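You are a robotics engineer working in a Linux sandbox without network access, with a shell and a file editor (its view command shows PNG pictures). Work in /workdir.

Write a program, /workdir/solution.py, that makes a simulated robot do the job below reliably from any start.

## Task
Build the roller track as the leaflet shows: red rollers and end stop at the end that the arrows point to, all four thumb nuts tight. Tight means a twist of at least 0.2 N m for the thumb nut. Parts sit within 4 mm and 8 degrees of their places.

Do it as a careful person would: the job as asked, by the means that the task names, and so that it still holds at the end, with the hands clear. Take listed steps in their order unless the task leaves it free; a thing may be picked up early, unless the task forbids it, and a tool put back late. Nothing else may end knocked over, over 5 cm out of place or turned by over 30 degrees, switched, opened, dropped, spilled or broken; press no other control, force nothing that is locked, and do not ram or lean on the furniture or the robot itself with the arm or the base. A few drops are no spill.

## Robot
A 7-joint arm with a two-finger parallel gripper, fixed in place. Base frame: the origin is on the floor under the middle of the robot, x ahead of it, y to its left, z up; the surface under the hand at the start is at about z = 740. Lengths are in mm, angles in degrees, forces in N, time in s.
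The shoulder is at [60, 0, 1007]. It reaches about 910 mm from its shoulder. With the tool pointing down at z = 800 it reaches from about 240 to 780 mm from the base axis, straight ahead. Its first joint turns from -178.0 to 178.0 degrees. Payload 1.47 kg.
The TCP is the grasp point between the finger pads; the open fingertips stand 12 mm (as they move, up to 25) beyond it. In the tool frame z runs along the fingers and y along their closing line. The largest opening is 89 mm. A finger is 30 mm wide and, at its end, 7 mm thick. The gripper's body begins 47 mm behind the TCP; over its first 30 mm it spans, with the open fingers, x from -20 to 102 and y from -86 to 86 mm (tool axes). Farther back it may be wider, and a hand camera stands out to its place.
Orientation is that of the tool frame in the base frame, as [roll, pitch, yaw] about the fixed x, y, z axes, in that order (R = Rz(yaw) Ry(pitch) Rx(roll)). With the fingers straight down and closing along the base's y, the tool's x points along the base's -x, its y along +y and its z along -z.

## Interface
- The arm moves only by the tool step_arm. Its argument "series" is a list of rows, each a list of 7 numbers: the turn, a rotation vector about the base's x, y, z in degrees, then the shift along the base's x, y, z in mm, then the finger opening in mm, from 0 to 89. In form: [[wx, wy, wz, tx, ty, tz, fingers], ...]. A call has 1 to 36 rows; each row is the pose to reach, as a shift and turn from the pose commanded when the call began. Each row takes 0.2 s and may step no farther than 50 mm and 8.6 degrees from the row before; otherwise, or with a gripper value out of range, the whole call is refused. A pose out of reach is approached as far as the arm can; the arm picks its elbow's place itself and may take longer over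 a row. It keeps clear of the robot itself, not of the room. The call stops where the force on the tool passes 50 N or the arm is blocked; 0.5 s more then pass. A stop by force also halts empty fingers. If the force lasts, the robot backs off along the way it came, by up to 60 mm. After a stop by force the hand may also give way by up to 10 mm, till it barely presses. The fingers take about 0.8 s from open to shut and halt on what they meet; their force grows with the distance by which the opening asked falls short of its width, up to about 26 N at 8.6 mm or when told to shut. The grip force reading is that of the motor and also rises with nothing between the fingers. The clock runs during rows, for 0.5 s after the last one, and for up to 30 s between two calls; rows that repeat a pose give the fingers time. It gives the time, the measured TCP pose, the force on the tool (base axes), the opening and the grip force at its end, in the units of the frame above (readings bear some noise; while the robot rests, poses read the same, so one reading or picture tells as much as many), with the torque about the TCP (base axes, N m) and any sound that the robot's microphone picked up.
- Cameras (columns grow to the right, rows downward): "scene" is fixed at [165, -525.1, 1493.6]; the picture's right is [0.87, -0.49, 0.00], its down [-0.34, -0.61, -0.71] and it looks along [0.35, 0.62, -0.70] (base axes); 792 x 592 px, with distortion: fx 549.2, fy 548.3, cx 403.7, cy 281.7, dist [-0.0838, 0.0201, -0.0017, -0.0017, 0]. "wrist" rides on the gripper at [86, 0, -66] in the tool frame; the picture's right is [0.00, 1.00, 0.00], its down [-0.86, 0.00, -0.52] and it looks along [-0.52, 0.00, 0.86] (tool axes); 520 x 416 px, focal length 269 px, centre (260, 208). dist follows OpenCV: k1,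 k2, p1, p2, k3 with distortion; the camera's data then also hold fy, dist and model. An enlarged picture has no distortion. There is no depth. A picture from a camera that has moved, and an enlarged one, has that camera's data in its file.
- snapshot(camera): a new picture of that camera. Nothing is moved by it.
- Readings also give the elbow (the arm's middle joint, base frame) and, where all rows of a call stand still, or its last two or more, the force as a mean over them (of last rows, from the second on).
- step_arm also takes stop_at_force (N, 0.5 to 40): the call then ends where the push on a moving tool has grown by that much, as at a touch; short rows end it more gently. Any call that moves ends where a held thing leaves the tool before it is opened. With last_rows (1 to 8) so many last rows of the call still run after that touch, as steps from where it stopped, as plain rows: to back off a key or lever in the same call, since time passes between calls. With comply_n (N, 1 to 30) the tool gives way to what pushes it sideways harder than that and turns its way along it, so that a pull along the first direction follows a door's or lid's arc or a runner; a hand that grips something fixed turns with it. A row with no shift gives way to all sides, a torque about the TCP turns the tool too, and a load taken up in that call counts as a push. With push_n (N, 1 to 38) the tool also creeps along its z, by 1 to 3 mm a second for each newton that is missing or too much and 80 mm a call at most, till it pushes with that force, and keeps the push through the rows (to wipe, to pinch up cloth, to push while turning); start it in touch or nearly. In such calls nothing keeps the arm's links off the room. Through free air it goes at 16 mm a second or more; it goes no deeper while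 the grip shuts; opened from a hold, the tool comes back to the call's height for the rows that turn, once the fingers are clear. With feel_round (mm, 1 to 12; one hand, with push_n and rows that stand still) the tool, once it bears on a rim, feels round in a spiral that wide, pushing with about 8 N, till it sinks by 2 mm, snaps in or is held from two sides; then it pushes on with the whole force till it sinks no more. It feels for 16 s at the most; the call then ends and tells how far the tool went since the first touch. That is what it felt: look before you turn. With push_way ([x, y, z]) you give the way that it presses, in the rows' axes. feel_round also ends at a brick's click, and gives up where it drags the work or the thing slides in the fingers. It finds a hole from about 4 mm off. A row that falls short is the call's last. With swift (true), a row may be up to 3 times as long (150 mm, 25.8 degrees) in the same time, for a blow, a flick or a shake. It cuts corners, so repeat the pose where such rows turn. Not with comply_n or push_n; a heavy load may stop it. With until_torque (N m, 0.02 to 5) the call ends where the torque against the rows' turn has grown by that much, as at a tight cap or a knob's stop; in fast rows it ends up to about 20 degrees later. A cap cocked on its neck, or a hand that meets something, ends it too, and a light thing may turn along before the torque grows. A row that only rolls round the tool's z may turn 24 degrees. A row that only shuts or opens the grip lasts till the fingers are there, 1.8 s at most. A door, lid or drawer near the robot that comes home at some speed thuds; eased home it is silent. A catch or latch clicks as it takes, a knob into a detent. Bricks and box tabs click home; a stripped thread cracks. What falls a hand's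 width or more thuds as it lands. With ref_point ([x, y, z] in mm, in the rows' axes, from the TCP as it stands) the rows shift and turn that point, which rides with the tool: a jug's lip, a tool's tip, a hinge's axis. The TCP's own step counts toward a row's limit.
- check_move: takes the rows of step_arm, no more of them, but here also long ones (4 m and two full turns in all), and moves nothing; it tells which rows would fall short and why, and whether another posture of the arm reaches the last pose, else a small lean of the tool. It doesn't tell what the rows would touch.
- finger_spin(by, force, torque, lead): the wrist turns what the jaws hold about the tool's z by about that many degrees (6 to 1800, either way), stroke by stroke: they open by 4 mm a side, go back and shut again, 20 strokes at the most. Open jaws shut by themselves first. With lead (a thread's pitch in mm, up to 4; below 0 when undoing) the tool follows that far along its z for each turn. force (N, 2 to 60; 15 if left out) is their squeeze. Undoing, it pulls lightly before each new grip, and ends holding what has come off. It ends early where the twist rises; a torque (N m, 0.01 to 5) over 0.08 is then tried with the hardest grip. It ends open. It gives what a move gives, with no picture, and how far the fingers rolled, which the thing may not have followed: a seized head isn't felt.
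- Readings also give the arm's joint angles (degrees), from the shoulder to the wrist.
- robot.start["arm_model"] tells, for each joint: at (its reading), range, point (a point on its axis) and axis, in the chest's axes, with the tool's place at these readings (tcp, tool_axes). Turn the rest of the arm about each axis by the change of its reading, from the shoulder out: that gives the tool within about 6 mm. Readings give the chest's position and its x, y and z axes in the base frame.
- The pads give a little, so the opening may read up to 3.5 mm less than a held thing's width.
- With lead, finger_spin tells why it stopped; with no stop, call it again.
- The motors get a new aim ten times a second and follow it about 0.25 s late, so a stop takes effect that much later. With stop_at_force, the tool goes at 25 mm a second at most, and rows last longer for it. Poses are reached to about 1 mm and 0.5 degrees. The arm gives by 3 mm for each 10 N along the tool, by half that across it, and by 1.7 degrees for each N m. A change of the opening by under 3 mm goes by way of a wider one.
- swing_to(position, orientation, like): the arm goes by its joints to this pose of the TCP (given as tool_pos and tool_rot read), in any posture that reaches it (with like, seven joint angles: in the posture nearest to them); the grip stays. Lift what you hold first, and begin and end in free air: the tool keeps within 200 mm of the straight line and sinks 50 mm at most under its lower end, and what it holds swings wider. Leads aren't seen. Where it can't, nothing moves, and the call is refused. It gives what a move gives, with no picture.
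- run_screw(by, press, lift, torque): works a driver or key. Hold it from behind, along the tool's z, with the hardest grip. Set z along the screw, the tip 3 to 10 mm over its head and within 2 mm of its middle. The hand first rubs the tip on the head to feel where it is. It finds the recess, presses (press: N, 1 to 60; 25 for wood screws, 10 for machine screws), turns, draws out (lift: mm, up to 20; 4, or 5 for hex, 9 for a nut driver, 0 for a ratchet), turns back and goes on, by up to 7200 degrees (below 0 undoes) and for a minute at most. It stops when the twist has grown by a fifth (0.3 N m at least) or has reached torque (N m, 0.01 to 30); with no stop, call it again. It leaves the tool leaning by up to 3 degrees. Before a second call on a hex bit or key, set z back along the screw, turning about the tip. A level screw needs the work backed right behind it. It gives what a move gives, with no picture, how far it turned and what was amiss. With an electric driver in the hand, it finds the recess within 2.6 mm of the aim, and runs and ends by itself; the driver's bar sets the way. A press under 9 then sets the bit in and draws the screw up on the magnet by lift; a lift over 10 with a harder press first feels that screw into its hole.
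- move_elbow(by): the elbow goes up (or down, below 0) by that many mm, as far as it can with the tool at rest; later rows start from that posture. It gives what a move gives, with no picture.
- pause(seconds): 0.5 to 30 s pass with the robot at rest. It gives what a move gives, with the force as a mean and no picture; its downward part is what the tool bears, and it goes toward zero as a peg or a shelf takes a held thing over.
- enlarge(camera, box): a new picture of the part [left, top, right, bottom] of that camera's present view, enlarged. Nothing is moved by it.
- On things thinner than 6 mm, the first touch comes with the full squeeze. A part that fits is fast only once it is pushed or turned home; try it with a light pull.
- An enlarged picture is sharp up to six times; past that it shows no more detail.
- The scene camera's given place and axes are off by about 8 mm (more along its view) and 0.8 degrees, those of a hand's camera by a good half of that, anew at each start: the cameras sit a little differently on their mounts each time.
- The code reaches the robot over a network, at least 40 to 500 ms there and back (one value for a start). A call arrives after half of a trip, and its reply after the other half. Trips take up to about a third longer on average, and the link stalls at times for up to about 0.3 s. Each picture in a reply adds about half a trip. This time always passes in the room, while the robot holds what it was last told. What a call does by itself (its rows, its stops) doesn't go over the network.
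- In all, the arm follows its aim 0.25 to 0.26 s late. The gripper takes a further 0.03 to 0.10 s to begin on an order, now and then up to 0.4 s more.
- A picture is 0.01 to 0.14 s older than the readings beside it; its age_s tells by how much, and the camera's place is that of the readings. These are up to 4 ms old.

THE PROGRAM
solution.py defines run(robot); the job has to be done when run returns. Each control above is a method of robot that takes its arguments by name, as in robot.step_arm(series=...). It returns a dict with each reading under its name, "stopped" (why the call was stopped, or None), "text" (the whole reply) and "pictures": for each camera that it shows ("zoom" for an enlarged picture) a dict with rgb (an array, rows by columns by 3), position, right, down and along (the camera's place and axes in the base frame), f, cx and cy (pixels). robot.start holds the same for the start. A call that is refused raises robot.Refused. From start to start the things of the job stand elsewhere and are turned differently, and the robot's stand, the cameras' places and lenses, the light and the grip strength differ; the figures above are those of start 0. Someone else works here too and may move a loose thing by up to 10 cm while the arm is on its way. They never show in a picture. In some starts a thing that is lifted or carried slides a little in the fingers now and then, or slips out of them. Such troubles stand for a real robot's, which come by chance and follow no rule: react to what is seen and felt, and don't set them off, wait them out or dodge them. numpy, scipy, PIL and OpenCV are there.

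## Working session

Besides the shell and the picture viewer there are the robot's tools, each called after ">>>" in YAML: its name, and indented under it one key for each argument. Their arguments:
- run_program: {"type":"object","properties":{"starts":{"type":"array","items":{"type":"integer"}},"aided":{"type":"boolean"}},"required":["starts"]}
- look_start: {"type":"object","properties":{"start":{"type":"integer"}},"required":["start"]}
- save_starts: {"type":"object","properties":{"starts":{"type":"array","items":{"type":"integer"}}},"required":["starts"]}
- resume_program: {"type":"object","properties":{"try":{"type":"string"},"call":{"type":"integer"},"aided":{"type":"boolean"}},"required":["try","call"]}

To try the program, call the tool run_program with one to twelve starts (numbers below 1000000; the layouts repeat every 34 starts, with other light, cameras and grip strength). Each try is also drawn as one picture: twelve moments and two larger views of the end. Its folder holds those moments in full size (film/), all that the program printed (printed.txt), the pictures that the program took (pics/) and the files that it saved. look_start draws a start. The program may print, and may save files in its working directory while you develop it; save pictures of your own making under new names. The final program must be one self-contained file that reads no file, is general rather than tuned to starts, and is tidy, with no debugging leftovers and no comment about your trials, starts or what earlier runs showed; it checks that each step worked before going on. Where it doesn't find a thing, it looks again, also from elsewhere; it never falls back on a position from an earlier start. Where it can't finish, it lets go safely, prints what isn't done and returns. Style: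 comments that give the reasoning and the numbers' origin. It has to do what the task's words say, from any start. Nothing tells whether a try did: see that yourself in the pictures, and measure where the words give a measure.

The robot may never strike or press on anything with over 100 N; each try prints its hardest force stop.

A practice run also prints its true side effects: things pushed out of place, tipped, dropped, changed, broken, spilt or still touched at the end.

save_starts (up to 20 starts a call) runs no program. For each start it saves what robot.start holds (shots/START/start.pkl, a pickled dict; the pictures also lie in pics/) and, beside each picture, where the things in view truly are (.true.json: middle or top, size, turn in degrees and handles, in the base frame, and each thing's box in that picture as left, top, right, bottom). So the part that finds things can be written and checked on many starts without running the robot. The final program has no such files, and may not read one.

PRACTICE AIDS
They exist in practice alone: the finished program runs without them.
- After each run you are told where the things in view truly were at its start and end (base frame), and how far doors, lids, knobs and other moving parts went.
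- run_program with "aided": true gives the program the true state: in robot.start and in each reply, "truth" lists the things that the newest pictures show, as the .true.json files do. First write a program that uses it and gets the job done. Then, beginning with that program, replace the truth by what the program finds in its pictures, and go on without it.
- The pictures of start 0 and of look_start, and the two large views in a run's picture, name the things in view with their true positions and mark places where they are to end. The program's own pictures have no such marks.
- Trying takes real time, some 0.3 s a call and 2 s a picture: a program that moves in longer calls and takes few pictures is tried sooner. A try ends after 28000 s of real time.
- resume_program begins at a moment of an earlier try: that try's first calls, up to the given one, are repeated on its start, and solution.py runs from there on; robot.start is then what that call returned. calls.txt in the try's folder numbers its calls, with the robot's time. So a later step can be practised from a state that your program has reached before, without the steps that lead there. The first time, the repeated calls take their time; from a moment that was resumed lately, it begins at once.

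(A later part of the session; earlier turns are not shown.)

```bash
cd /workdir; wc -l src/*.py; cat src/p1_geom.py src/p2_shapes.py
```

```text
  114 src/p1_geom.py
  281 src/p2_shapes.py
  391 src/p3_vision.py
   89 src/p4_arm.py
  318 src/p5_bench.py
  117 src/p6_right.py
  460 src/p7_job.py
 1770 total
import collections
import contextlib
import functools
import itertools

import cv2
import numpy as np
from scipy import ndimage
from scipy.optimize import least_squares
from scipy.spatial import ConvexHull
from scipy.spatial.transform import Rotation


def frame(at=(0, 0, 0), turn=(0, 0, 0)):
    """A 4 x 4 pose from a place and a rotation vector in degrees."""
    pose = np.eye(4)
    pose[:3, :3] = Rotation.from_rotvec(np.array(turn, float), degrees=True).as_matrix()
    pose[:3, 3] = at
    return pose


def flat(x, y, z, yaw=0.0):
    return frame((x, y, z), (0, 0, yaw))


def inv(pose):
    return np.linalg.inv(pose)


def apply(pose, points):
    return np.asarray(points, float) @ pose[:3, :3].T + pose[:3, 3]


def turn_of(pose):
    return Rotation.from_matrix(pose[:3, :3]).as_rotvec(degrees=True)


def yaw_of(pose):
    return np.degrees(np.arctan2(pose[1, 0], pose[0, 0]))


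def tilt_of(pose):
    return np.degrees(np.arccos(np.clip(pose[2, 2], -1, 1)))


def raised(pose, by):
    return flat(0, 0, by) @ pose


def gap(a, b):
    """Distance (mm) and angle (degrees) between two poses."""
    return np.linalg.norm(a[:3, 3] - b[:3, 3]), np.linalg.norm(turn_of(inv(a) @ b))


DOWN = frame(turn=(180, 0, 0))
MOUNT = frame((86.3, 0, -66.35), (0, -31.15, 0)) @ frame(turn=(0, 0, 90))


class Kinematics:
    def __init__(self, start):
        model = start["arm_model"]
        chest = np.eye(4)
        chest[:3, :3] = np.array(start["chest axes"]).T
        chest[:3, 3] = start["chest position"]
        self.at = np.array(model["at"])
        self.range = np.array(model["range"])
        self.points = apply(chest, model["point"])
        axes = np.array(model["axis"]) @ chest[:3, :3].T
        self.axes = axes / np.linalg.norm(axes, axis=1)[:, None]
        self.tool = np.eye(4)
        self.tool[:3, :3] = Rotation.from_matrix(chest[:3, :3] @ np.array(model["tool_axes"]).T).as_matrix()
        self.tool[:3, 3] = apply(chest, model["tcp"])
        self.shoulder = self.points[1]

    def forward(self, joints):
        turns = Rotation.from_rotvec(self.axes * (joints - self.at)[:, None], degrees=True).as_matrix()
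        R, t = np.eye(3), np.zeros(3)
        axes, points = np.empty((7, 3)), np.empty((7, 3))
        for i, (turn, point) in enumerate(zip(turns, self.points)):
            axes[i], points[i] = R @ self.axes[i], R @ point + t
            R = R @ turn
            t = points[i] - R @ point
        pose = np.eye(4)
        pose[:3, :3], pose[:3, 3] = R @ self.tool[:3, :3], R @ self.tool[:3, 3] + t
        return pose, axes, points

    def way(self, a, b, step):
        """Tool poses from one posture to another, the joints turning by at most so many degrees."""
        return [self.forward(joints)[0] for joints in np.linspace(a, b, int(np.abs(b - a).max() / step) + 2)]

    def posture(self, pose, stretch=42.0):
        x, y = pose[:2, 3] - self.shoulder[:2]
        bearing = np.degrees(np.arctan2(y, x))
        joints = np.array([bearing, 15, 0, 95, 0, 70, (bearing - yaw_of(pose) + 180) % 360 - 180])
        used = [0, 1, 3, 4, 5, 6]
        for _ in range(40):
            now, axes, points = self.forward(joints)
            error = np.r_[pose[:3, 3] - now[:3, 3], 200 * np.radians(turn_of(pose @ inv(now)))]
            if np.abs(error).max() < 0.2:
                joints[6] = (joints[6] + 180) % 360 - 180
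                inside = (joints > self.range[:, 0] + 12) & (joints < self.range[:, 1] - 12)
                return joints if inside.all() and joints[3] >= stretch else None
            J = np.c_[np.cross(axes, now[:3, 3] - points), 200 * axes].T[:, used]
            step = np.degrees(np.linalg.solve(J.T @ J + 25 * np.eye(6), J.T @ error))
            joints[used] += step * min(1, 25 / np.abs(step).max())
            if joints[3] < stretch - 14:
                return None
        return None


def aimed(point, yaw, distance, slant):
    """Tool pose whose camera looks at a point, slant degrees off the vertical."""
    camera = flat(*point, yaw) @ frame(turn=(0, slant - 31.15, 0)) @ DOWN @ frame(turn=turn_of(MOUNT)) @ frame((0, 0, -distance))
    return camera @ inv(MOUNT)
class Shape:
    """A part as the camera and the planner need it, in the part's own frame.

    Edge samples (point, tangent, tube radius) are fitted to pictures. Blocks and rods hide
    edges and are obstacles. Core points lie inside the part and must show its colour.
    """

    def __init__(self, name, colour):
        self.name, self.colour = name, colour
        self.edges = np.zeros((0, 7))
        self.blocks, self.rods = [], []

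    def line(self, a, b, radius=0.0, spacing=4.0):
        a, b = np.array(a, float), np.array(b, float)
        length = np.linalg.norm(b - a)
        count = max(2, round(length / spacing))
        rows = [[*(a + (b - a) * (i + 1) / (count + 1)), *(b - a) / length, radius] for i in range(count)]
        self.edges = np.vstack([self.edges, rows])

    def outline(self, x0, x1, y0, y1, z, spacing=4.0):
        corners = [(x0, y0, z), (x1, y0, z), (x1, y1, z), (x0, y1, z)]
        for i in range(4):
            self.line(corners[i - 1], corners[i], spacing=spacing)

    def ring(self, centre, radius, axis=2, count=24):
        u, v = np.eye(3)[(axis + 1) % 3], np.eye(3)[(axis + 2) % 3]
        t = np.arange(count)[:, None] * 2 * np.pi / count
        points = np.array(centre) + radius * (np.cos(t) * u + np.sin(t) * v)
        self.edges = np.vstack([self.edges, np.c_[points, np.cos(t) * v - np.sin(t) * u, np.zeros(count)]])

    def rod(self, a, b, radius, spacing=3.0):
        self.rods.append((np.array(a, float), np.array(b, float), radius))
        for side in (-1, 1):
            self.line(a, b, side * radius, spacing)

    def block(self, low, high, top=True, bottom=True, uprights=True, spacing=4.0):
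        self.blocks.append((np.array(low, float), np.array(high, float)))
        for z, wanted in ((high[2], top), (low[2], bottom)):
            if wanted:
                self.outline(low[0], high[0], low[1], high[1], z, spacing)
        if uprights:
            for x in (low[0], high[0]):
                for y in (low[1], high[1]):
                    self.line((x, y, low[2]), (x, y, high[2]))

    def finish(self, core=()):
        self.core = np.array(core, float)
        self.pieces = [box_edges(low, high) for low, high in self.blocks]
        for a, b, radius in self.rods:
            rim = np.roll(disc(radius, 0), np.abs(b - a).argmax() + 1, axis=1)
            self.pieces.append(np.vstack([rim + centre for centre in np.linspace(a, b, int(np.linalg.norm(b - a) / 12) + 2)]))
        self.hull = np.vstack(self.pieces)
        self.low, self.high = self.hull.min(0), self.hull.max(0)
        self.corners = grid(*zip(self.low, self.high))
        return self

    def contour(self, eye):
        """The edge points; a rod's two side lines depend on where it is seen from."""
        points, tangents, radii = self.edges[:, :3], self.edges[:, 3:6], self.edges[:, 6:]
        side = np.cross(tangents, points - eye)
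        return points + radii * side / (np.linalg.norm(side, axis=1, keepdims=True) + 1e-9)

    def hides(self, points, eye, grow):
        """Which points lie behind this shape, grown by so many mm, as seen from the eye."""
        rays = eye - points
        hidden = np.zeros(len(points), bool)
        with np.errstate(all="ignore"):
            for low, high in self.blocks:
                a, b = (low - grow - points) / rays, (high + grow - points) / rays
                hidden |= np.minimum(a, b).max(1).clip(0) < np.maximum(a, b).min(1).clip(max=1)
            for a, b, radius in self.rods:
                length = np.linalg.norm(b - a)
                axis = (b - a) / length
                start, speed = (points - a) @ axis, rays @ axis
                q, d = points - a - start[:, None] * axis, rays - speed[:, None] * axis
                dd, qd = (d * d).sum(1), (q * d).sum(1)
                root = np.sqrt(qd * qd - dd * ((q * q).sum(1) - (radius + grow) ** 2))
                t0, t1 = (-grow - start) / speed, (length + grow - start) / speed
                enter = np.maximum((-qd - root) / dd, np.minimum(t0, t1))
                leave = np.minimum((-qd + root) / dd, np.maximum(t0, t1))
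                hidden |= enter.clip(0) < leave.clip(max=1)
        return hidden

    def distance(self, points):
        """Distances of these points from the shape, below zero inside it."""
        beyond = [np.maximum(low - points, points - high) for low, high in self.blocks]
        for a, b, radius in self.rods:
            out = np.abs(points - (a + b) / 2)
            along = out @ (a != b) - np.linalg.norm(b - a) / 2
            beyond.append(np.c_[along, np.linalg.norm(out * (a == b), axis=1) - radius])
        return np.min([np.linalg.norm(out.clip(0), axis=1) + out.max(1).clip(max=0) for out in beyond], 0)


def clearance(a, a_pose, b, b_pose, enough):
    """Distance between two shapes, but no more than enough."""
    least = enough
    for one, other, pose in ((a, b, inv(a_pose) @ b_pose), (b, a, inv(b_pose) @ a_pose)):
        corners = apply(pose, other.corners)
        if (corners.min(0) > one.high + enough).any() or (corners.max(0) < one.low - enough).any():
            return enough
        points = apply(pose, other.hull)
        points = points[((points > one.low - enough) & (points < one.high + enough)).all(1)]
        if len(points):
            least = min(least, one.distance(points).min())
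    return least


def grid(xs, ys, zs):
    return np.stack(np.meshgrid(xs, ys, zs, indexing="ij"), -1).reshape(-1, 3).astype(float)


def box_edges(low, high, spacing=10.0):
    """Points along the twelve edges of a box."""
    ends = [(a, b) for a, b in zip(low, high)]
    lines = [np.linspace(a, b, int((b - a) / spacing) + 2) for a, b in ends]
    return np.vstack([grid(*[lines[j] if j == i else ends[j] for j in range(3)]) for i in range(3)])


def disc(radius, z):
    t = np.radians(np.arange(0, 360, 20))
    return np.c_[radius * np.cos(t), radius * np.sin(t), np.full(len(t), z)]


STUD_X, STUD_Y, STUD_TOP = 68.0, 47.0, 65.0
PLATE_TOP, RAIL_TOP, BAR_TOP = 10.0, 40.0, 56.0
NOTCH_PITCH, AXLE_HEIGHT, PEG_X = 34.0, 31.0, 148.0


def make_base():
    shape = Shape("track base", "grey")
    shape.block((-169.2, -74.4, 0), (169.2, 74.4, PLATE_TOP), bottom=False, uprights=False, spacing=6)
    for y in (-65.5, 65.5):
        shape.line((-60, y - 3, PLATE_TOP), (-60, y + 3, PLATE_TOP))
        for side in (-1, 1):
            shape.line((-60, y + 3 * side, PLATE_TOP), (30, y + 3 * side, PLATE_TOP))
            shape.line((30, y + 7.5 * side, PLATE_TOP), (60.7, y, PLATE_TOP))
            shape.line((30, y + 7.5 * side, PLATE_TOP), (30, y + 3 * side, PLATE_TOP))
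            stud = (side * STUD_X, np.sign(y) * STUD_Y)
            shape.rod((*stud, PLATE_TOP), (*stud, STUD_TOP - 1), 4)
            shape.ring((*stud, STUD_TOP), 2.9, count=10)
    return shape.finish(grid(np.arange(-160, 161, 10), np.arange(-55, 56, 11), [PLATE_TOP]))


def make_arrows():
    shape = Shape("arrows", "yellow")
    for y in (-65.5, 65.5):
        shape.blocks.append((np.array([-60, y - 3, PLATE_TOP - 1]), np.array([30, y + 3, PLATE_TOP])))
        shape.blocks.append((np.array([30, y - 7.5, PLATE_TOP - 1]), np.array([61, y + 7.5, PLATE_TOP])))
    return shape.finish()


def make_rail():
    shape = Shape("notched rail", "black")
    shape.block((-159.8, -8.9, 0), (159.8, 8.9, 18), top=False, uprights=False, spacing=6)
    cuts = [-159.8] + [(i - 3.5) * NOTCH_PITCH + side * 5 for i in range(8) for side in (-1, 1)] + [159.8]
    for x0, x1 in zip(cuts[::2], cuts[1::2]):
        shape.block((x0, -8.9, 0), (x1, 8.9, 29.8), bottom=False, uprights=False)
    for side in (-1, 1):
        for z in (0, 29.8):
            shape.ring((side * STUD_X, 0, z), 4.8)
        for y in (-8.9, 8.9):
            shape.line((side * 159.8, y, 0), (side * 159.8, y, 30))
    return shape.finish(grid(np.arange(-155, 156, 5), [-4, 4], [14]))


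def make_bar():
    shape = Shape("guide bar", "blue")
    shape.block((-159.8, -8.75, 0), (159.8, 8.75, 15.9), spacing=5)
    for side in (-1, 1):
        for z in (0, 15.9):
            shape.ring((side * STUD_X, 0, z), 4.6)
        shape.rod((side * PEG_X, 0, 16), (side * PEG_X, 0, 26), 3.9, 2)
    return shape.finish(grid(np.arange(-155, 156, 5), [-4, 4], [8]))


def make_roller(name, colour):
    shape = Shape(name, colour)
    shape.rod((-34.7, 0, 0), (34.7, 0, 0), 11)
    for side in (-1, 1):
        shape.ring((side * 34.7, 0, 0), 11, axis=0, count=32)
        shape.ring((side * 36, 0, 0), 9.7, axis=0, count=32)
        shape.rod((side * 36, 0, 0), (side * 50.5, 0, 0), 3)
        shape.ring((side * 51, 0, 0), 2.6, axis=0, count=12)
    return shape.finish(grid(np.arange(-30, 31, 5), [-5, 0, 5], [0]))


def make_nut():
    shape = Shape("thumb nut", "brass")
    shape.rod((0, 0, 6), (0, 0, 15.9), 12.7, 2)
    shape.rod((0, 0, 0), (0, 0, 6), 8)
    shape.ring((0, 0, 15.9), 12.7, count=36)
    shape.ring((0, 0, 6), 12.7, count=36)
    shape.ring((0, 0, 15.9), 4.2, count=36)
    shape.ring((0, 0, 0), 7.9, count=24)
    shape.ring((0, 0, 0), 4.2, count=24)
    return shape.finish(disc(8.5, 13))


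def make_sensor():
    shape = Shape("tray sensor", "yellow")
    shape.rod((0, 0, 10.3), (0, 0, 29.4), 11.9, 2)
    shape.rod((0, 0, 0), (0, 0, 10), 7.8)
    shape.ring((0, 0, 29.3), 11.7, count=24)
    shape.ring((0, 0, 10.6), 11.7, count=36)
    shape.ring((0, 0, 30), 3.1, count=20)
    shape.ring((0, 0, 0.5), 7.7, count=24)
    return shape.finish(disc(7.5, 21))


def make_stop():
    shape = Shape("end stop", "orange")
    shape.block((-55.7, -9.8, 0), (55.7, 9.8, 19.7), spacing=3)
    for side in (-1, 1):
        shape.ring((side * STUD_Y, 0, 0), 5)
    shape.blocks.append((np.array([-28.0, -12, 3]), np.array([28.0, 12, 17])))
    return shape.finish(grid(np.arange(-50, 51, 5), [-5, 0, 5], [16]))


def make_bridge():
    shape = Shape("sensor bridge", "white")
    shape.block((-55.8, -13.8, 40), (55.8, 13.8, 49.7), bottom=False, spacing=3)
    shape.ring((0, 0, 49.7), 8.6, count=32)
    for side in (-1, 1):
        shape.line((-38, side * 13.8, 40), (38, side * 13.8, 40))
        x0, x1 = sorted((side * 38.2, side * 55.8))
        shape.block((x0, -13.8, 0), (x1, 13.8, 40), top=False)
        shape.ring((side * STUD_Y, 0, 0), 5)
    core = grid(np.arange(-50, 51, 5), [-8, 0, 8], [48])
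    return shape.finish(core[np.abs(core[:, 0]) > 12])


def make_leaflet():
    """An A3 sheet that leans back by 30 degrees; x runs along its foot, y away from the reader."""
    shape = Shape("leaflet", "paper")
    lean = np.tan(np.radians(30))
    shape.line((-210, 0, 0), (210, 0, 0), spacing=6)
    for x in (-210, 210):
        shape.line((x, 0, 0), (x, 120 * lean, 120))
    for z in range(0, 260, 20):
        shape.blocks.append((np.array([-210, z * lean + 3, z]), np.array([210, 190, z + 20.0])))
    return shape.finish([(x, z * lean, z) for x in range(-200, 201, 8) for z in (8, 14, 20, 26)])


def make_spools():
    """The stack of spools beside the leaflet's left edge, in the leaflet's frame, with room to spare."""
    shape = Shape("spools", "black")
    shape.block((-460, 30, 0), (-210, 280, 210))
    return shape.finish()


BASE, RAIL, BAR, NUT = make_base(), make_rail(), make_bar(), make_nut()
PLAIN, BRAKE = make_roller("plain roller", "steel"), make_roller("red roller", "red")
SENSOR, STOP, BRIDGE = make_sensor(), make_stop(), make_bridge()
ARROWS, LEAFLET, SPOOLS = make_arrows(), make_leaflet(), make_spools()
ROLLERS, ROUND = (PLAIN, BRAKE), (NUT, SENSOR)


def fingertip(opening):
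    """How far the fingertips stand beyond the TCP; they swing on links."""
    return np.interp(opening, (0, 20, 30, 40, 60, 75, 89), (24.5, 25.2, 24.9, 24.0, 21.2, 17.5, 12.3))


def hand_boxes(opening):
    """Finger, its rib and its links, for each side, in the tool frame."""
    inner, tip = opening / 2, fingertip(opening)
    one = np.array([[(-15, inner, tip - 42), (15, inner + 7, tip)],
                    [(-10, inner + 7, tip - 42), (10, inner + 13, tip - 19)],
                    [(-18, inner - 1, tip - 60), (18, inner + 22, tip - 40)],
                    [(-20, inner - 3, -80), (20, inner + 45, tip - 60)]])
    return np.vstack([one, np.sort(one * (1, -1, 1), axis=1)])


@functools.lru_cache(maxsize=None)
def hand(opening):
    """Fingers, body, camera and wrist, in the tool frame."""
    shape = Shape("hand", "black")
    shape.blocks = list(hand_boxes(opening))
    for low, high in (((-22, -60, -80), (102, 60, -47)), ((60, -24, -115), (122, 24, -47)),
                      ((-65, -60, -260), (60, 60, -80))):
        shape.block(low, high, top=False, bottom=False, uprights=False)
    return shape.finish()
```

```bash
cd /workdir; cat src/p3_vision.py
```

```text
# Colours as ranges of (brightness, log red/green, log green/blue), all relative to the table top,
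# which takes out the light and the camera's cast.
COLOURS = {
    "grey": [((0.5, 1.3), (-0.2, 0.02), (-0.35, -0.11))],
    "black": [((0.0, 0.58), (-0.2, 0.02), (-0.35, -0.04))],
    "blue": [((0.2, 1.5), (-1.5, -0.28), (-1.2, -0.35))],
    "red": [((0.2, 1.3), (0.5, 2.0), (-0.2, 0.2))],
    "orange": [((0.35, 1.5), (0.3, 0.85), (0.22, 1.0))],
    "yellow": [((0.4, 1.7), (-0.05, 0.28), (0.4, 2.0))],
    "brass": [((0.25, 2.5), (-0.08, 0.35), (0.25, 2.0)), ((1.35, 2.5), (-0.12, 0.2), (-0.22, 0.25))],
    "white": [((1.05, 2.5), (-0.15, 0.03), (-0.3, -0.08))],
    "pale": [((0.4, 2.5), (-0.15, 0.06), (-0.32, -0.07))],
    "steel": [((0.62, 2.5), (-0.15, 0.1), (-0.3, -0.08))],
    "table": [((0.5, 1.3), (-0.07, 0.07), (-0.09, 0.13))],
    "paper": [((1.0, 2.5), (-0.15, 0.03), (-0.3, -0.05))],
}


# A part that lies any way up also shows its shaded faces.
SHADED = {"white": "pale", "steel": "pale", "grey": "pale"}
MOUNT_SPREAD = np.array([4, 4, 5, 0.5, 0.5, 0.5])


class View:
    """One picture of the hand camera, with the mount's error taken out."""

    def __init__(self, picture, opening, eyes):
        self.eyes = eyes
        self.rgb = cv2.GaussianBlur(picture["rgb"].astype(np.float32), (0, 0), 0.7)
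        self.size = np.array(self.rgb.shape[1::-1])
        self.f, self.centre = picture["f"], np.array([picture["cx"], picture["cy"]]) - 0.5
        self.given = np.eye(4)
        self.given[:3, :3] = Rotation.from_matrix(np.c_[picture["right"], picture["down"], picture["along"]]).as_matrix()
        self.given[:3, 3] = picture["position"]
        self.tool = self.given @ inv(MOUNT)
        self.opening = opening
        self.cache = {}

    @property
    def camera(self):
        return self.given @ self.eyes.mount_error

    def project(self, points):
        local = apply(inv(self.camera), points)
        return local[..., :2] / local[..., 2:].clip(1) * self.f + self.centre

    def sample(self, image, pixels, how=cv2.INTER_LINEAR):
        # OpenCV takes the places as a picture of limited width.
        count = pixels.size // 2
        rows = np.zeros((count // 512 + 1, 512, 2), np.float32)
        rows.reshape(-1, 2)[:count] = pixels.reshape(-1, 2)
        values = cv2.remap(image, rows, None, how).reshape(-1, *image.shape[2:])
        return values[:count].reshape(pixels.shape[:-1] + image.shape[2:])

    def free(self):
        """1 where the picture shows the room, 0 at its border and on the fingers."""
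        margin = 1.0 if self.eyes.calibrated else 7.0
        if ("free", margin) not in self.cache:
            mask = np.zeros(self.rgb.shape[:2], np.uint8)
            mask[4:-4, 4:-4] = 1
            for low, high in hand_boxes(self.opening):
                corners = self.project(apply(self.tool, grid(*zip(low - margin, high + margin))))
                cv2.fillConvexPoly(mask, cv2.convexHull(corners.astype(np.int32)), 0)
            self.cache["free", margin] = mask
        return self.cache["free", margin]

    def shows(self, points, others=()):
        """Which of these points are in sight, given other (shape, pose) things in the way."""
        pixels = self.project(points)
        seen = self.sample(self.free(), pixels, cv2.INTER_NEAREST) > 0
        for shape, pose in others:
            corners = self.project(apply(pose, grid(*zip(shape.low - 1, shape.high + 1))))
            behind = seen & (pixels > corners.min(0)).all(1) & (pixels < corners.max(0)).all(1)
            if behind.any():
                back = inv(pose)
                seen[behind] = ~shape.hides(apply(back, points[behind]), apply(back, self.camera[:3, 3]), 1.0)
        return seen

    def coloured(self, colour):
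        """+1 where the picture has this colour, -1 where not, 0 where nothing is seen."""
        if "tones" not in self.cache:
            ratio = (self.rgb + 8) / (self.eyes.table_colour + 8)
            logs = np.log(ratio)
            self.cache["tones"] = ratio.mean(2), logs[..., 0] - logs[..., 1], logs[..., 1] - logs[..., 2]
        if colour not in self.cache:
            hit = np.any([np.all([(tone > low) & (tone < high) for tone, (low, high) in zip(self.cache["tones"], ranges)], 0)
                          for ranges in COLOURS[colour]], 0)
            self.cache[colour] = np.where(hit, 1, -1).astype(np.float32)
        return self.cache[colour] * self.free()

    def unexplained(self, colour, things):
        """As coloured, but 0 also where one of these known things accounts for the colour."""
        votes = self.coloured(SHADED.get(colour, colour))
        for shape, pose in things:
            outline = np.zeros(votes.shape, np.uint8)
            for piece in shape.pieces:
                if (apply(inv(self.camera) @ pose, piece)[:, 2] > 10).all():
                    cv2.fillConvexPoly(outline, cv2.convexHull(self.project(apply(pose, piece)).round().astype(np.int32)), 1)
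            # Known things are placed to about 2 mm.
            margin = int(2 * self.f / np.linalg.norm(self.camera[:3, 3] - pose[:3, 3])) + 2
            outline = cv2.dilate(outline, np.ones((2 * margin + 1,) * 2))
            votes[(outline > 0) & (votes > 0) & (self.coloured(SHADED.get(shape.colour, shape.colour)) > 0)] = 0
        return votes

    def on_level(self, pixel, z):
        """Where a pixel's ray meets a level plane."""
        ray = self.camera[:3, :3] @ np.r_[(pixel - self.centre) / self.f, 1]
        return self.camera[:3, 3] + ray * (z - self.camera[2, 3]) / ray[2]

    def grain(self, blur):
        """Edge direction as a doubled angle, of length near 1 on any clear edge, dark or bright."""
        blur = max(0.6, round(blur * 2) / 2)
        if blur not in self.cache:
            smooth = cv2.GaussianBlur(self.rgb, (0, 0), blur)
            level = smooth.mean(2, keepdims=True) + 25
            gy, gx = (g / level for g in np.gradient(smooth, axis=(0, 1)))
            xx, yy, xy = (gx * gx).sum(2), (gy * gy).sum(2), (gx * gy).sum(2)
            faint = (0.07 / np.hypot(blur, 1)) ** 2
            self.cache[blur] = (np.dstack([xx - yy, 2 * xy]) / (xx + yy + faint)[..., None]).astype(np.float32)
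        return self.cache[blur]

    def edge_offsets(self, pixels, normals, reach):
        """Distance along each normal to the clearest near edge, and whether there is one."""
        steps = np.arange(-int(reach) - 3, int(reach) + 4)
        along = normals[:, ::-1] * (-1, 1)
        across = steps[None, :, None] * normals[:, None]
        profile = np.mean([self.sample(self.rgb, (pixels + side * along)[:, None] + across, cv2.INTER_CUBIC)
                           for side in (-1, 0, 1)], 0)
        slope = np.linalg.norm(profile[:, 2:] - profile[:, :-2], axis=2)
        contrast = (slope / (profile[:, 1:-1].mean(2) + 25))[:, 1:-1]
        peak = (slope[:, 1:-1] >= slope[:, 2:]) & (slope[:, 1:-1] > slope[:, :-2]) & (contrast > 0.05)
        score = peak * contrast.clip(max=0.5) ** 0.7 * np.exp(-0.5 * (steps[2:-2] / (0.6 * reach)) ** 2)
        rows, best = np.arange(len(pixels)), score.argmax(1)
        before, at, after = (slope[rows, best + i] for i in range(3))
        return steps[best + 2] + 0.5 * (before - after) / np.minimum(before - 2 * at + after, -1e-6), score[rows, best] > 0


class Trace:
    """The edges of one shape that one view can see."""

    def __init__(self, view, shape, pose, others=(), offset=np.eye(4)):
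        self.view = view
        eye = apply(inv(pose @ offset), view.camera[:3, 3])
        points = shape.contour(eye)
        keep = view.shows(apply(pose @ offset, points), others)
        if shape is not LEAFLET:
            keep &= ~shape.hides(points, eye, -0.3)
        self.points, self.tangents = apply(offset, points[keep]), shape.edges[keep, 3:6] @ offset[:3, :3].T

    def linear(self, pose):
        """Pixels, edge normals, pixels per mm, and how the pixels move with the part and the camera."""
        into = inv(self.view.camera) @ pose
        local = apply(into, self.points)
        depth = local[:, 2:].clip(1)
        scale = self.view.f / depth
        by_local = np.zeros((len(local), 2, 3))
        by_local[:, 0, 0] = by_local[:, 1, 1] = 1
        by_local[:, :, 2] = -local[:, :2] / depth
        by_local *= scale[..., None]
        by_shift = by_local @ into[:3, :3]
        by_part = np.concatenate([by_shift, np.radians(np.cross(self.points[:, None], by_shift))], 2)
        by_camera = -np.concatenate([by_local, np.radians(np.cross(local[:, None], by_local))], 2)
        tangents = np.einsum("nij,nj->ni", by_shift, self.tangents)
        normals = tangents[:, ::-1] * (-1, 1) / (np.linalg.norm(tangents, axis=1, keepdims=True) + 1e-9)
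        return local[:, :2] * scale + self.view.centre, normals, np.median(scale), by_part, by_camera

    def agreement(self, pose, moves, blur_mm):
        """Summed agreement of model and picture edges for each small move of the part."""
        pixels, normals, scale, by_part, _ = self.linear(pose)
        grain = self.view.sample(self.view.grain(blur_mm * scale), pixels + np.einsum("nij,mj->mni", by_part, moves))
        return grain[..., 0] @ (normals[:, 0] ** 2 - normals[:, 1] ** 2) + grain[..., 1] @ (2 * normals.prod(1))


def traces_of(views, shape, pose, others):
    """The traces of a shape, or of a rigid group given as a list of (shape, offset)."""
    group = shape if isinstance(shape, list) else [(shape, np.eye(4))]
    traces = []
    for i, (member, offset) in enumerate(group):
        rest = list(others) + [(other, pose @ place) for j, (other, place) in enumerate(group) if j != i]
        traces += [Trace(view, member, pose, rest, offset) for view in views]
    return [trace for trace in traces if len(trace.points) >= 8]


def moved(pose, move):
    return pose @ frame(move[:3], move[3:])


def search(views, shape, pose, spans, others=(), step=1.5):
    """The best pose on a grid of shifts (mm) and turns (degrees) about the part's own axes."""
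    traces = traces_of(views, shape, pose, others)
    if not traces:
        return pose
    turn_step = np.degrees(1.3 * step / max(np.abs(t.points).max() for t in traces))
    axes = [np.linspace(-span, span, 2 * int(np.ceil(span / size)) + 1)
            for span, size in zip(spans, [step] * 3 + [turn_step] * 3)]
    moves = np.stack(np.meshgrid(*axes), -1).reshape(-1, 6)
    score = np.concatenate([sum(t.agreement(pose, some, 0.5 * step) for t in traces)
                            for some in np.array_split(moves, len(moves) // 2000 + 1)])
    return moved(pose, moves[score.argmax()])


def refine(views, shape, pose, freedom, others=(), reaches=(2.5, 1.5, 1.0, 0.7), mount_freedom=0.0):
    """Robust least squares of model edges on picture edges.

    Freedom is how far each of the part's six moves may be expected to go; mount_freedom the same
    for the camera on its mount. Reaches are the distances in mm within which edges are sought.
    """
    spread = np.maximum(np.r_[freedom, np.broadcast_to(mount_freedom, 6)], 1e-4)
    total = np.zeros(12)
    eyes = views[0].eyes
    for reach in reaches:
        rows, gaps, widths = [], [], []
        for trace in traces_of(views, shape, pose, others):
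            pixels, normals, scale, by_part, by_camera = trace.linear(pose)
            width = max(reach * scale, 2.0)
            offsets, found = trace.view.edge_offsets(pixels, normals, width)
            # An edge is placed to about 0.4 pixels, and the model is true to about 0.2 mm.
            noise = np.hypot(0.4, 0.2 * scale)
            rows.append(np.einsum("ni,nij->nj", normals, np.concatenate([by_part, by_camera], 2))[found] / noise)
            gaps.append(offsets[found] / noise)
            widths.append(np.full(found.sum(), 0.4 * width / noise))
        if not rows:
            break
        rows, gaps, widths = np.vstack(rows), np.concatenate(gaps), np.concatenate(widths)
        step = np.zeros(12)
        for _ in range(5):
            # Neighbouring samples share their errors, so ten count as one.
            weights = 0.1 / (1 + ((gaps - rows @ step) / widths) ** 2) ** 2
            step = np.linalg.solve(rows.T @ (weights[:, None] * rows) + np.diag(spread ** -2.0),
                                   rows.T @ (weights * gaps) - total / spread ** 2)
        total += step
        pose = moved(pose, step[:6])
        if np.any(mount_freedom):
            eyes.mount_error = moved(eyes.mount_error, step[6:])
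    return pose


def edge_score(views, shape, pose, others=(), blur=0.3):
    """Near 1 where all the edges in sight are in the pictures, near 0 where they are not."""
    traces = traces_of(views, shape, pose, others)
    return float(sum(t.agreement(pose, np.zeros((1, 6)), blur)[0] for t in traces) / max(1, sum(len(t.points) for t in traces)))


def judge(views, shape, pose, others=()):
    """How well edges and colour agree with the part being there (each up to 1), and the share in sight."""
    core = apply(pose, shape.core)
    seen = np.array([view.shows(core, others) for view in views])
    colours = np.array([view.sample(view.coloured(shape.colour), view.project(core)) for view in views])
    return edge_score(views, shape, pose, others), float((colours[seen] > 0).sum() / max(1, seen.sum())), float(seen.any(0).mean())


def blobs(views, shape, rest, centre, radius, most):
    """Poses, best first, at which the part's outline covers its colour and little else.

    Rest is the part's pose lying at the origin's x and y. The pictures are mapped onto the level of
    the part's middle, where its outline has its true size.
    """
    cell = 3.0
    core = apply(rest, shape.core)
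    xs, ys = (np.arange(c - radius, c + radius, cell) for c in centre[:2])
    plane = grid(xs, ys, [core[:, 2].mean()]).reshape(len(xs), len(ys), 3)
    maps = np.array([view.sample(view.coloured(shape.colour), view.project(plane)) for view in views])
    level = maps.sum(0) / np.maximum(np.abs(maps).sum(0), 1)
    corners = apply(rest, shape.hull if shape is not LEAFLET else grid([-210, 210], [0, 60], [0]))[:, :2]
    low, high = corners.min(0), corners.max(0)
    if shape in ROLLERS:
        low[0], high[0] = -36, 36
    half = int(np.linalg.norm(np.maximum(-low, high) + 14) / cell) + 1
    cells = grid(*[np.arange(-half, half + 1) * cell] * 2, [0])
    if shape is LEAFLET:
        yaws = np.arange(-126, -53, 3)
    elif shape in ROUND:
        yaws = [0]
    else:
        yaws = np.arange(0, 180, 2.5 if high[0] > 100 else 6)
    scores = []
    for yaw in yaws:
        local = apply(flat(0, 0, 0, -yaw), cells)[:, :2]
        outside = np.maximum(low - local, local - high).max(1)
        if len(yaws) == 1:
            outside = np.linalg.norm(local, axis=1) - high[0]
        inner, outer = outside < -1.5, (outside > 5) & (outside < 14)
        if shape is LEAFLET:
            outer &= local[:, 1] < 15
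        kernel = (inner / inner.sum() - outer / outer.sum()) / 2
        scores.append(cv2.filter2D(level, -1, kernel.reshape(2 * half + 1, -1), borderType=cv2.BORDER_CONSTANT))
    scores = np.array(scores)
    best, which = scores.max(0), scores.argmax(0)
    poses = []
    while len(poses) < most and best.max() > 0.25:
        i, j = np.unravel_index(best.argmax(), best.shape)
        spot = flat(xs[i], ys[j], 0, yaws[which[i, j]])
        poses.append(spot @ rest)
        near = np.abs(apply(inv(spot), plane)[..., :2])
        best[(near < (0.8 * (high - low)).clip(20)).all(2)] = 0
    return poses


def cloud(views, shape, spot, floor, things, allowed):
    """The lump of space near a spot that has the part's colour from all sides."""
    size = np.linalg.norm(shape.high - shape.low)
    cell, half = (2.0 if shape in ROUND else 3.0), 0.6 * size + 35
    axes = [np.arange(c - half, c + half, cell) for c in spot[:2]] + [np.arange(floor + 1, floor + 110, cell)]
    points = grid(*axes)
    votes = np.array([view.sample(view.unexplained(shape.colour, things), view.project(points), cv2.INTER_NEAREST) for view in views])
    likely = np.flatnonzero(((votes > 0).sum(0) >= 2) & allowed(points))
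    votes = votes[:, likely] * [view.shows(points[likely], things) for view in views]
    solid = np.zeros(len(points), bool)
    solid[likely] = (votes > 0).sum(0) - 2.5 * (votes < 0).sum(0) > 1.2
    solid = solid.reshape([len(axis) for axis in axes])
    lumps = (ndimage.label(ndimage.binary_dilation(solid, iterations=2))[0] * solid).ravel()
    # Voxels count the more, the more views agree on them and the nearer they are to the spot.
    weights = np.zeros(len(points))
    weights[likely] = votes.sum(0).clip(0) ** 2 * np.exp(-2 * (np.linalg.norm((points[likely] - spot)[:, :2], axis=1) / half) ** 2)
    return points[lumps == np.bincount(lumps, weights, minlength=2)[1:].argmax() + 1]


def fit_anyhow(views, shape, lump, others):
    """The part's pose in a lump of its colour, whichever way up it lies."""
    middle, starts = lump.mean(0), []
    if shape in ROUND:
        # Directions of the axis about 20 degrees apart, in a spiral over the sphere.
        turns = [flat(0, 0, 0, 137.5 * i) @ frame(turn=(np.degrees(np.arccos(z)), 0, 0)) for i, z in enumerate(np.linspace(1, -1, 100))]
        spans, step = (6, 6, 6, 0, 0, 0), 2
    else:
        axis = np.linalg.eigh(np.cov(lump.T))[1][:, -1]
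        middle = middle + axis * np.percentile((lump - middle) @ axis, (1, 99)).mean()
        along = flat(0, 0, 0, np.degrees(np.arctan2(axis[1], axis[0]))) @ frame(turn=(0, -np.degrees(np.arcsin(axis[2])), 0))
        turns = [along @ frame(turn=(roll, 0, 0)) for roll in ((0,) if shape in ROLLERS else range(0, 360, 15))]
        spans, step = ((0, 7, 7, 0, 2, 2) if shape in (RAIL, BAR) else (7, 7, 7, 0, 6, 6)), 2.5
    for turn in turns:
        pose = search(views, shape, frame(middle) @ turn @ frame(-(shape.low + shape.high) / 2), spans, others, step)
        starts.append((edge_score(views, shape, pose, others, 1.0), pose))
    fits = []
    freedom = (4, 4, 4, 8 * (shape not in ROLLERS), 8, 8 * (shape not in ROUND))
    for _, pose in sorted(starts, key=lambda start: -start[0])[:8]:
        pose = refine(views, shape, pose, freedom, others, (3, 2))
        if shape in (RAIL, BAR):
            pose = search(views, shape, pose, (40, 0, 0, 0, 0, 0), others)
        fits.append(refine(views, shape, pose, freedom, others))
    return max(fits, key=lambda pose: edge_score(views, shape, pose, others))


def along_arrows(views, base):
    """The base's pose, turned if need be so that its x runs the way the arrows point."""
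    barbs = grid([33, 35, 37, 39], [-70.3, -60.7, 60.7, 70.3], [PLATE_TOP])
    ways = [base, base @ flat(0, 0, 0, 180)]
    yellow = [sum(view.sample(view.coloured("yellow"), view.project(apply(way, barbs))).sum() for view in views)
              for way in ways]
    log("arrows", yellow)  #dbg
    return ways[int(np.argmax(yellow))]


class Eyes:
    def __init__(self):
        self.mount_error = np.eye(4)
        self.calibrated = False
        self.table_colour = None

    def learn_table_colour(self, views, table):
        """The table is the commonest colour on the work surface in front of the robot."""
        points = grid(np.arange(400, 760, 6), np.arange(-450, 450, 6), [table])
        colours = np.vstack([view.sample(view.rgb, view.project(points))[view.shows(points)] for view in views])
        tones = -np.diff(np.log(colours + 8), axis=1)
        counts, a, b = np.histogram2d(*tones.T, bins=np.arange(-1, 1, 0.02))
        i, j = np.unravel_index(cv2.GaussianBlur(counts, (0, 0), 1).argmax(), counts.shape)
        self.table_colour = np.median(colours[np.linalg.norm(tones - (a[i] + 0.01, b[j] + 0.01), axis=1) < 0.04], 0)

    def calibrate(self, views, base):
        """Finds the camera's error on its mount, and the base's pose, from views of the base.

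        The error shifts the base by up to 15 mm in a picture, more than lies between neighbouring
        edges. So each view is first fitted alone, and these fits give the start for the joint one.
        """
        marks = grid([-120, 0, 120], [-60, 60], [PLATE_TOP])
        seen = []
        for view in views:
            alone = search([view], BASE, base, (18, 18, 12, 0, 0, 2), step=3)
            alone = refine([view], BASE, alone, (5, 5, 5, 1, 1, 1), reaches=(4, 3, 2, 1.5))
            seen.append(view.project(apply(alone, marks)))

        def misfit(x):
            self.mount_error = frame(x[4:7], x[7:])
            points = apply(base @ flat(*x[:4]), marks)
            gaps = [(view.project(points) - pixels).ravel() * 250 / view.f for view, pixels in zip(views, seen)]
            return np.r_[np.concatenate(gaps), x[2] / 3, x[4:] / MOUNT_SPREAD]

        x = least_squares(misfit, np.zeros(10), loss="soft_l1").x
        self.mount_error = frame(x[4:7], x[7:])
        return refine(views, BASE, base @ flat(*x[:4]), (5, 5, 1, 0, 0, 1), reaches=(2.5, 2, 1.5, 1, 0.7, 0.7),
                      mount_freedom=MOUNT_SPREAD)
```

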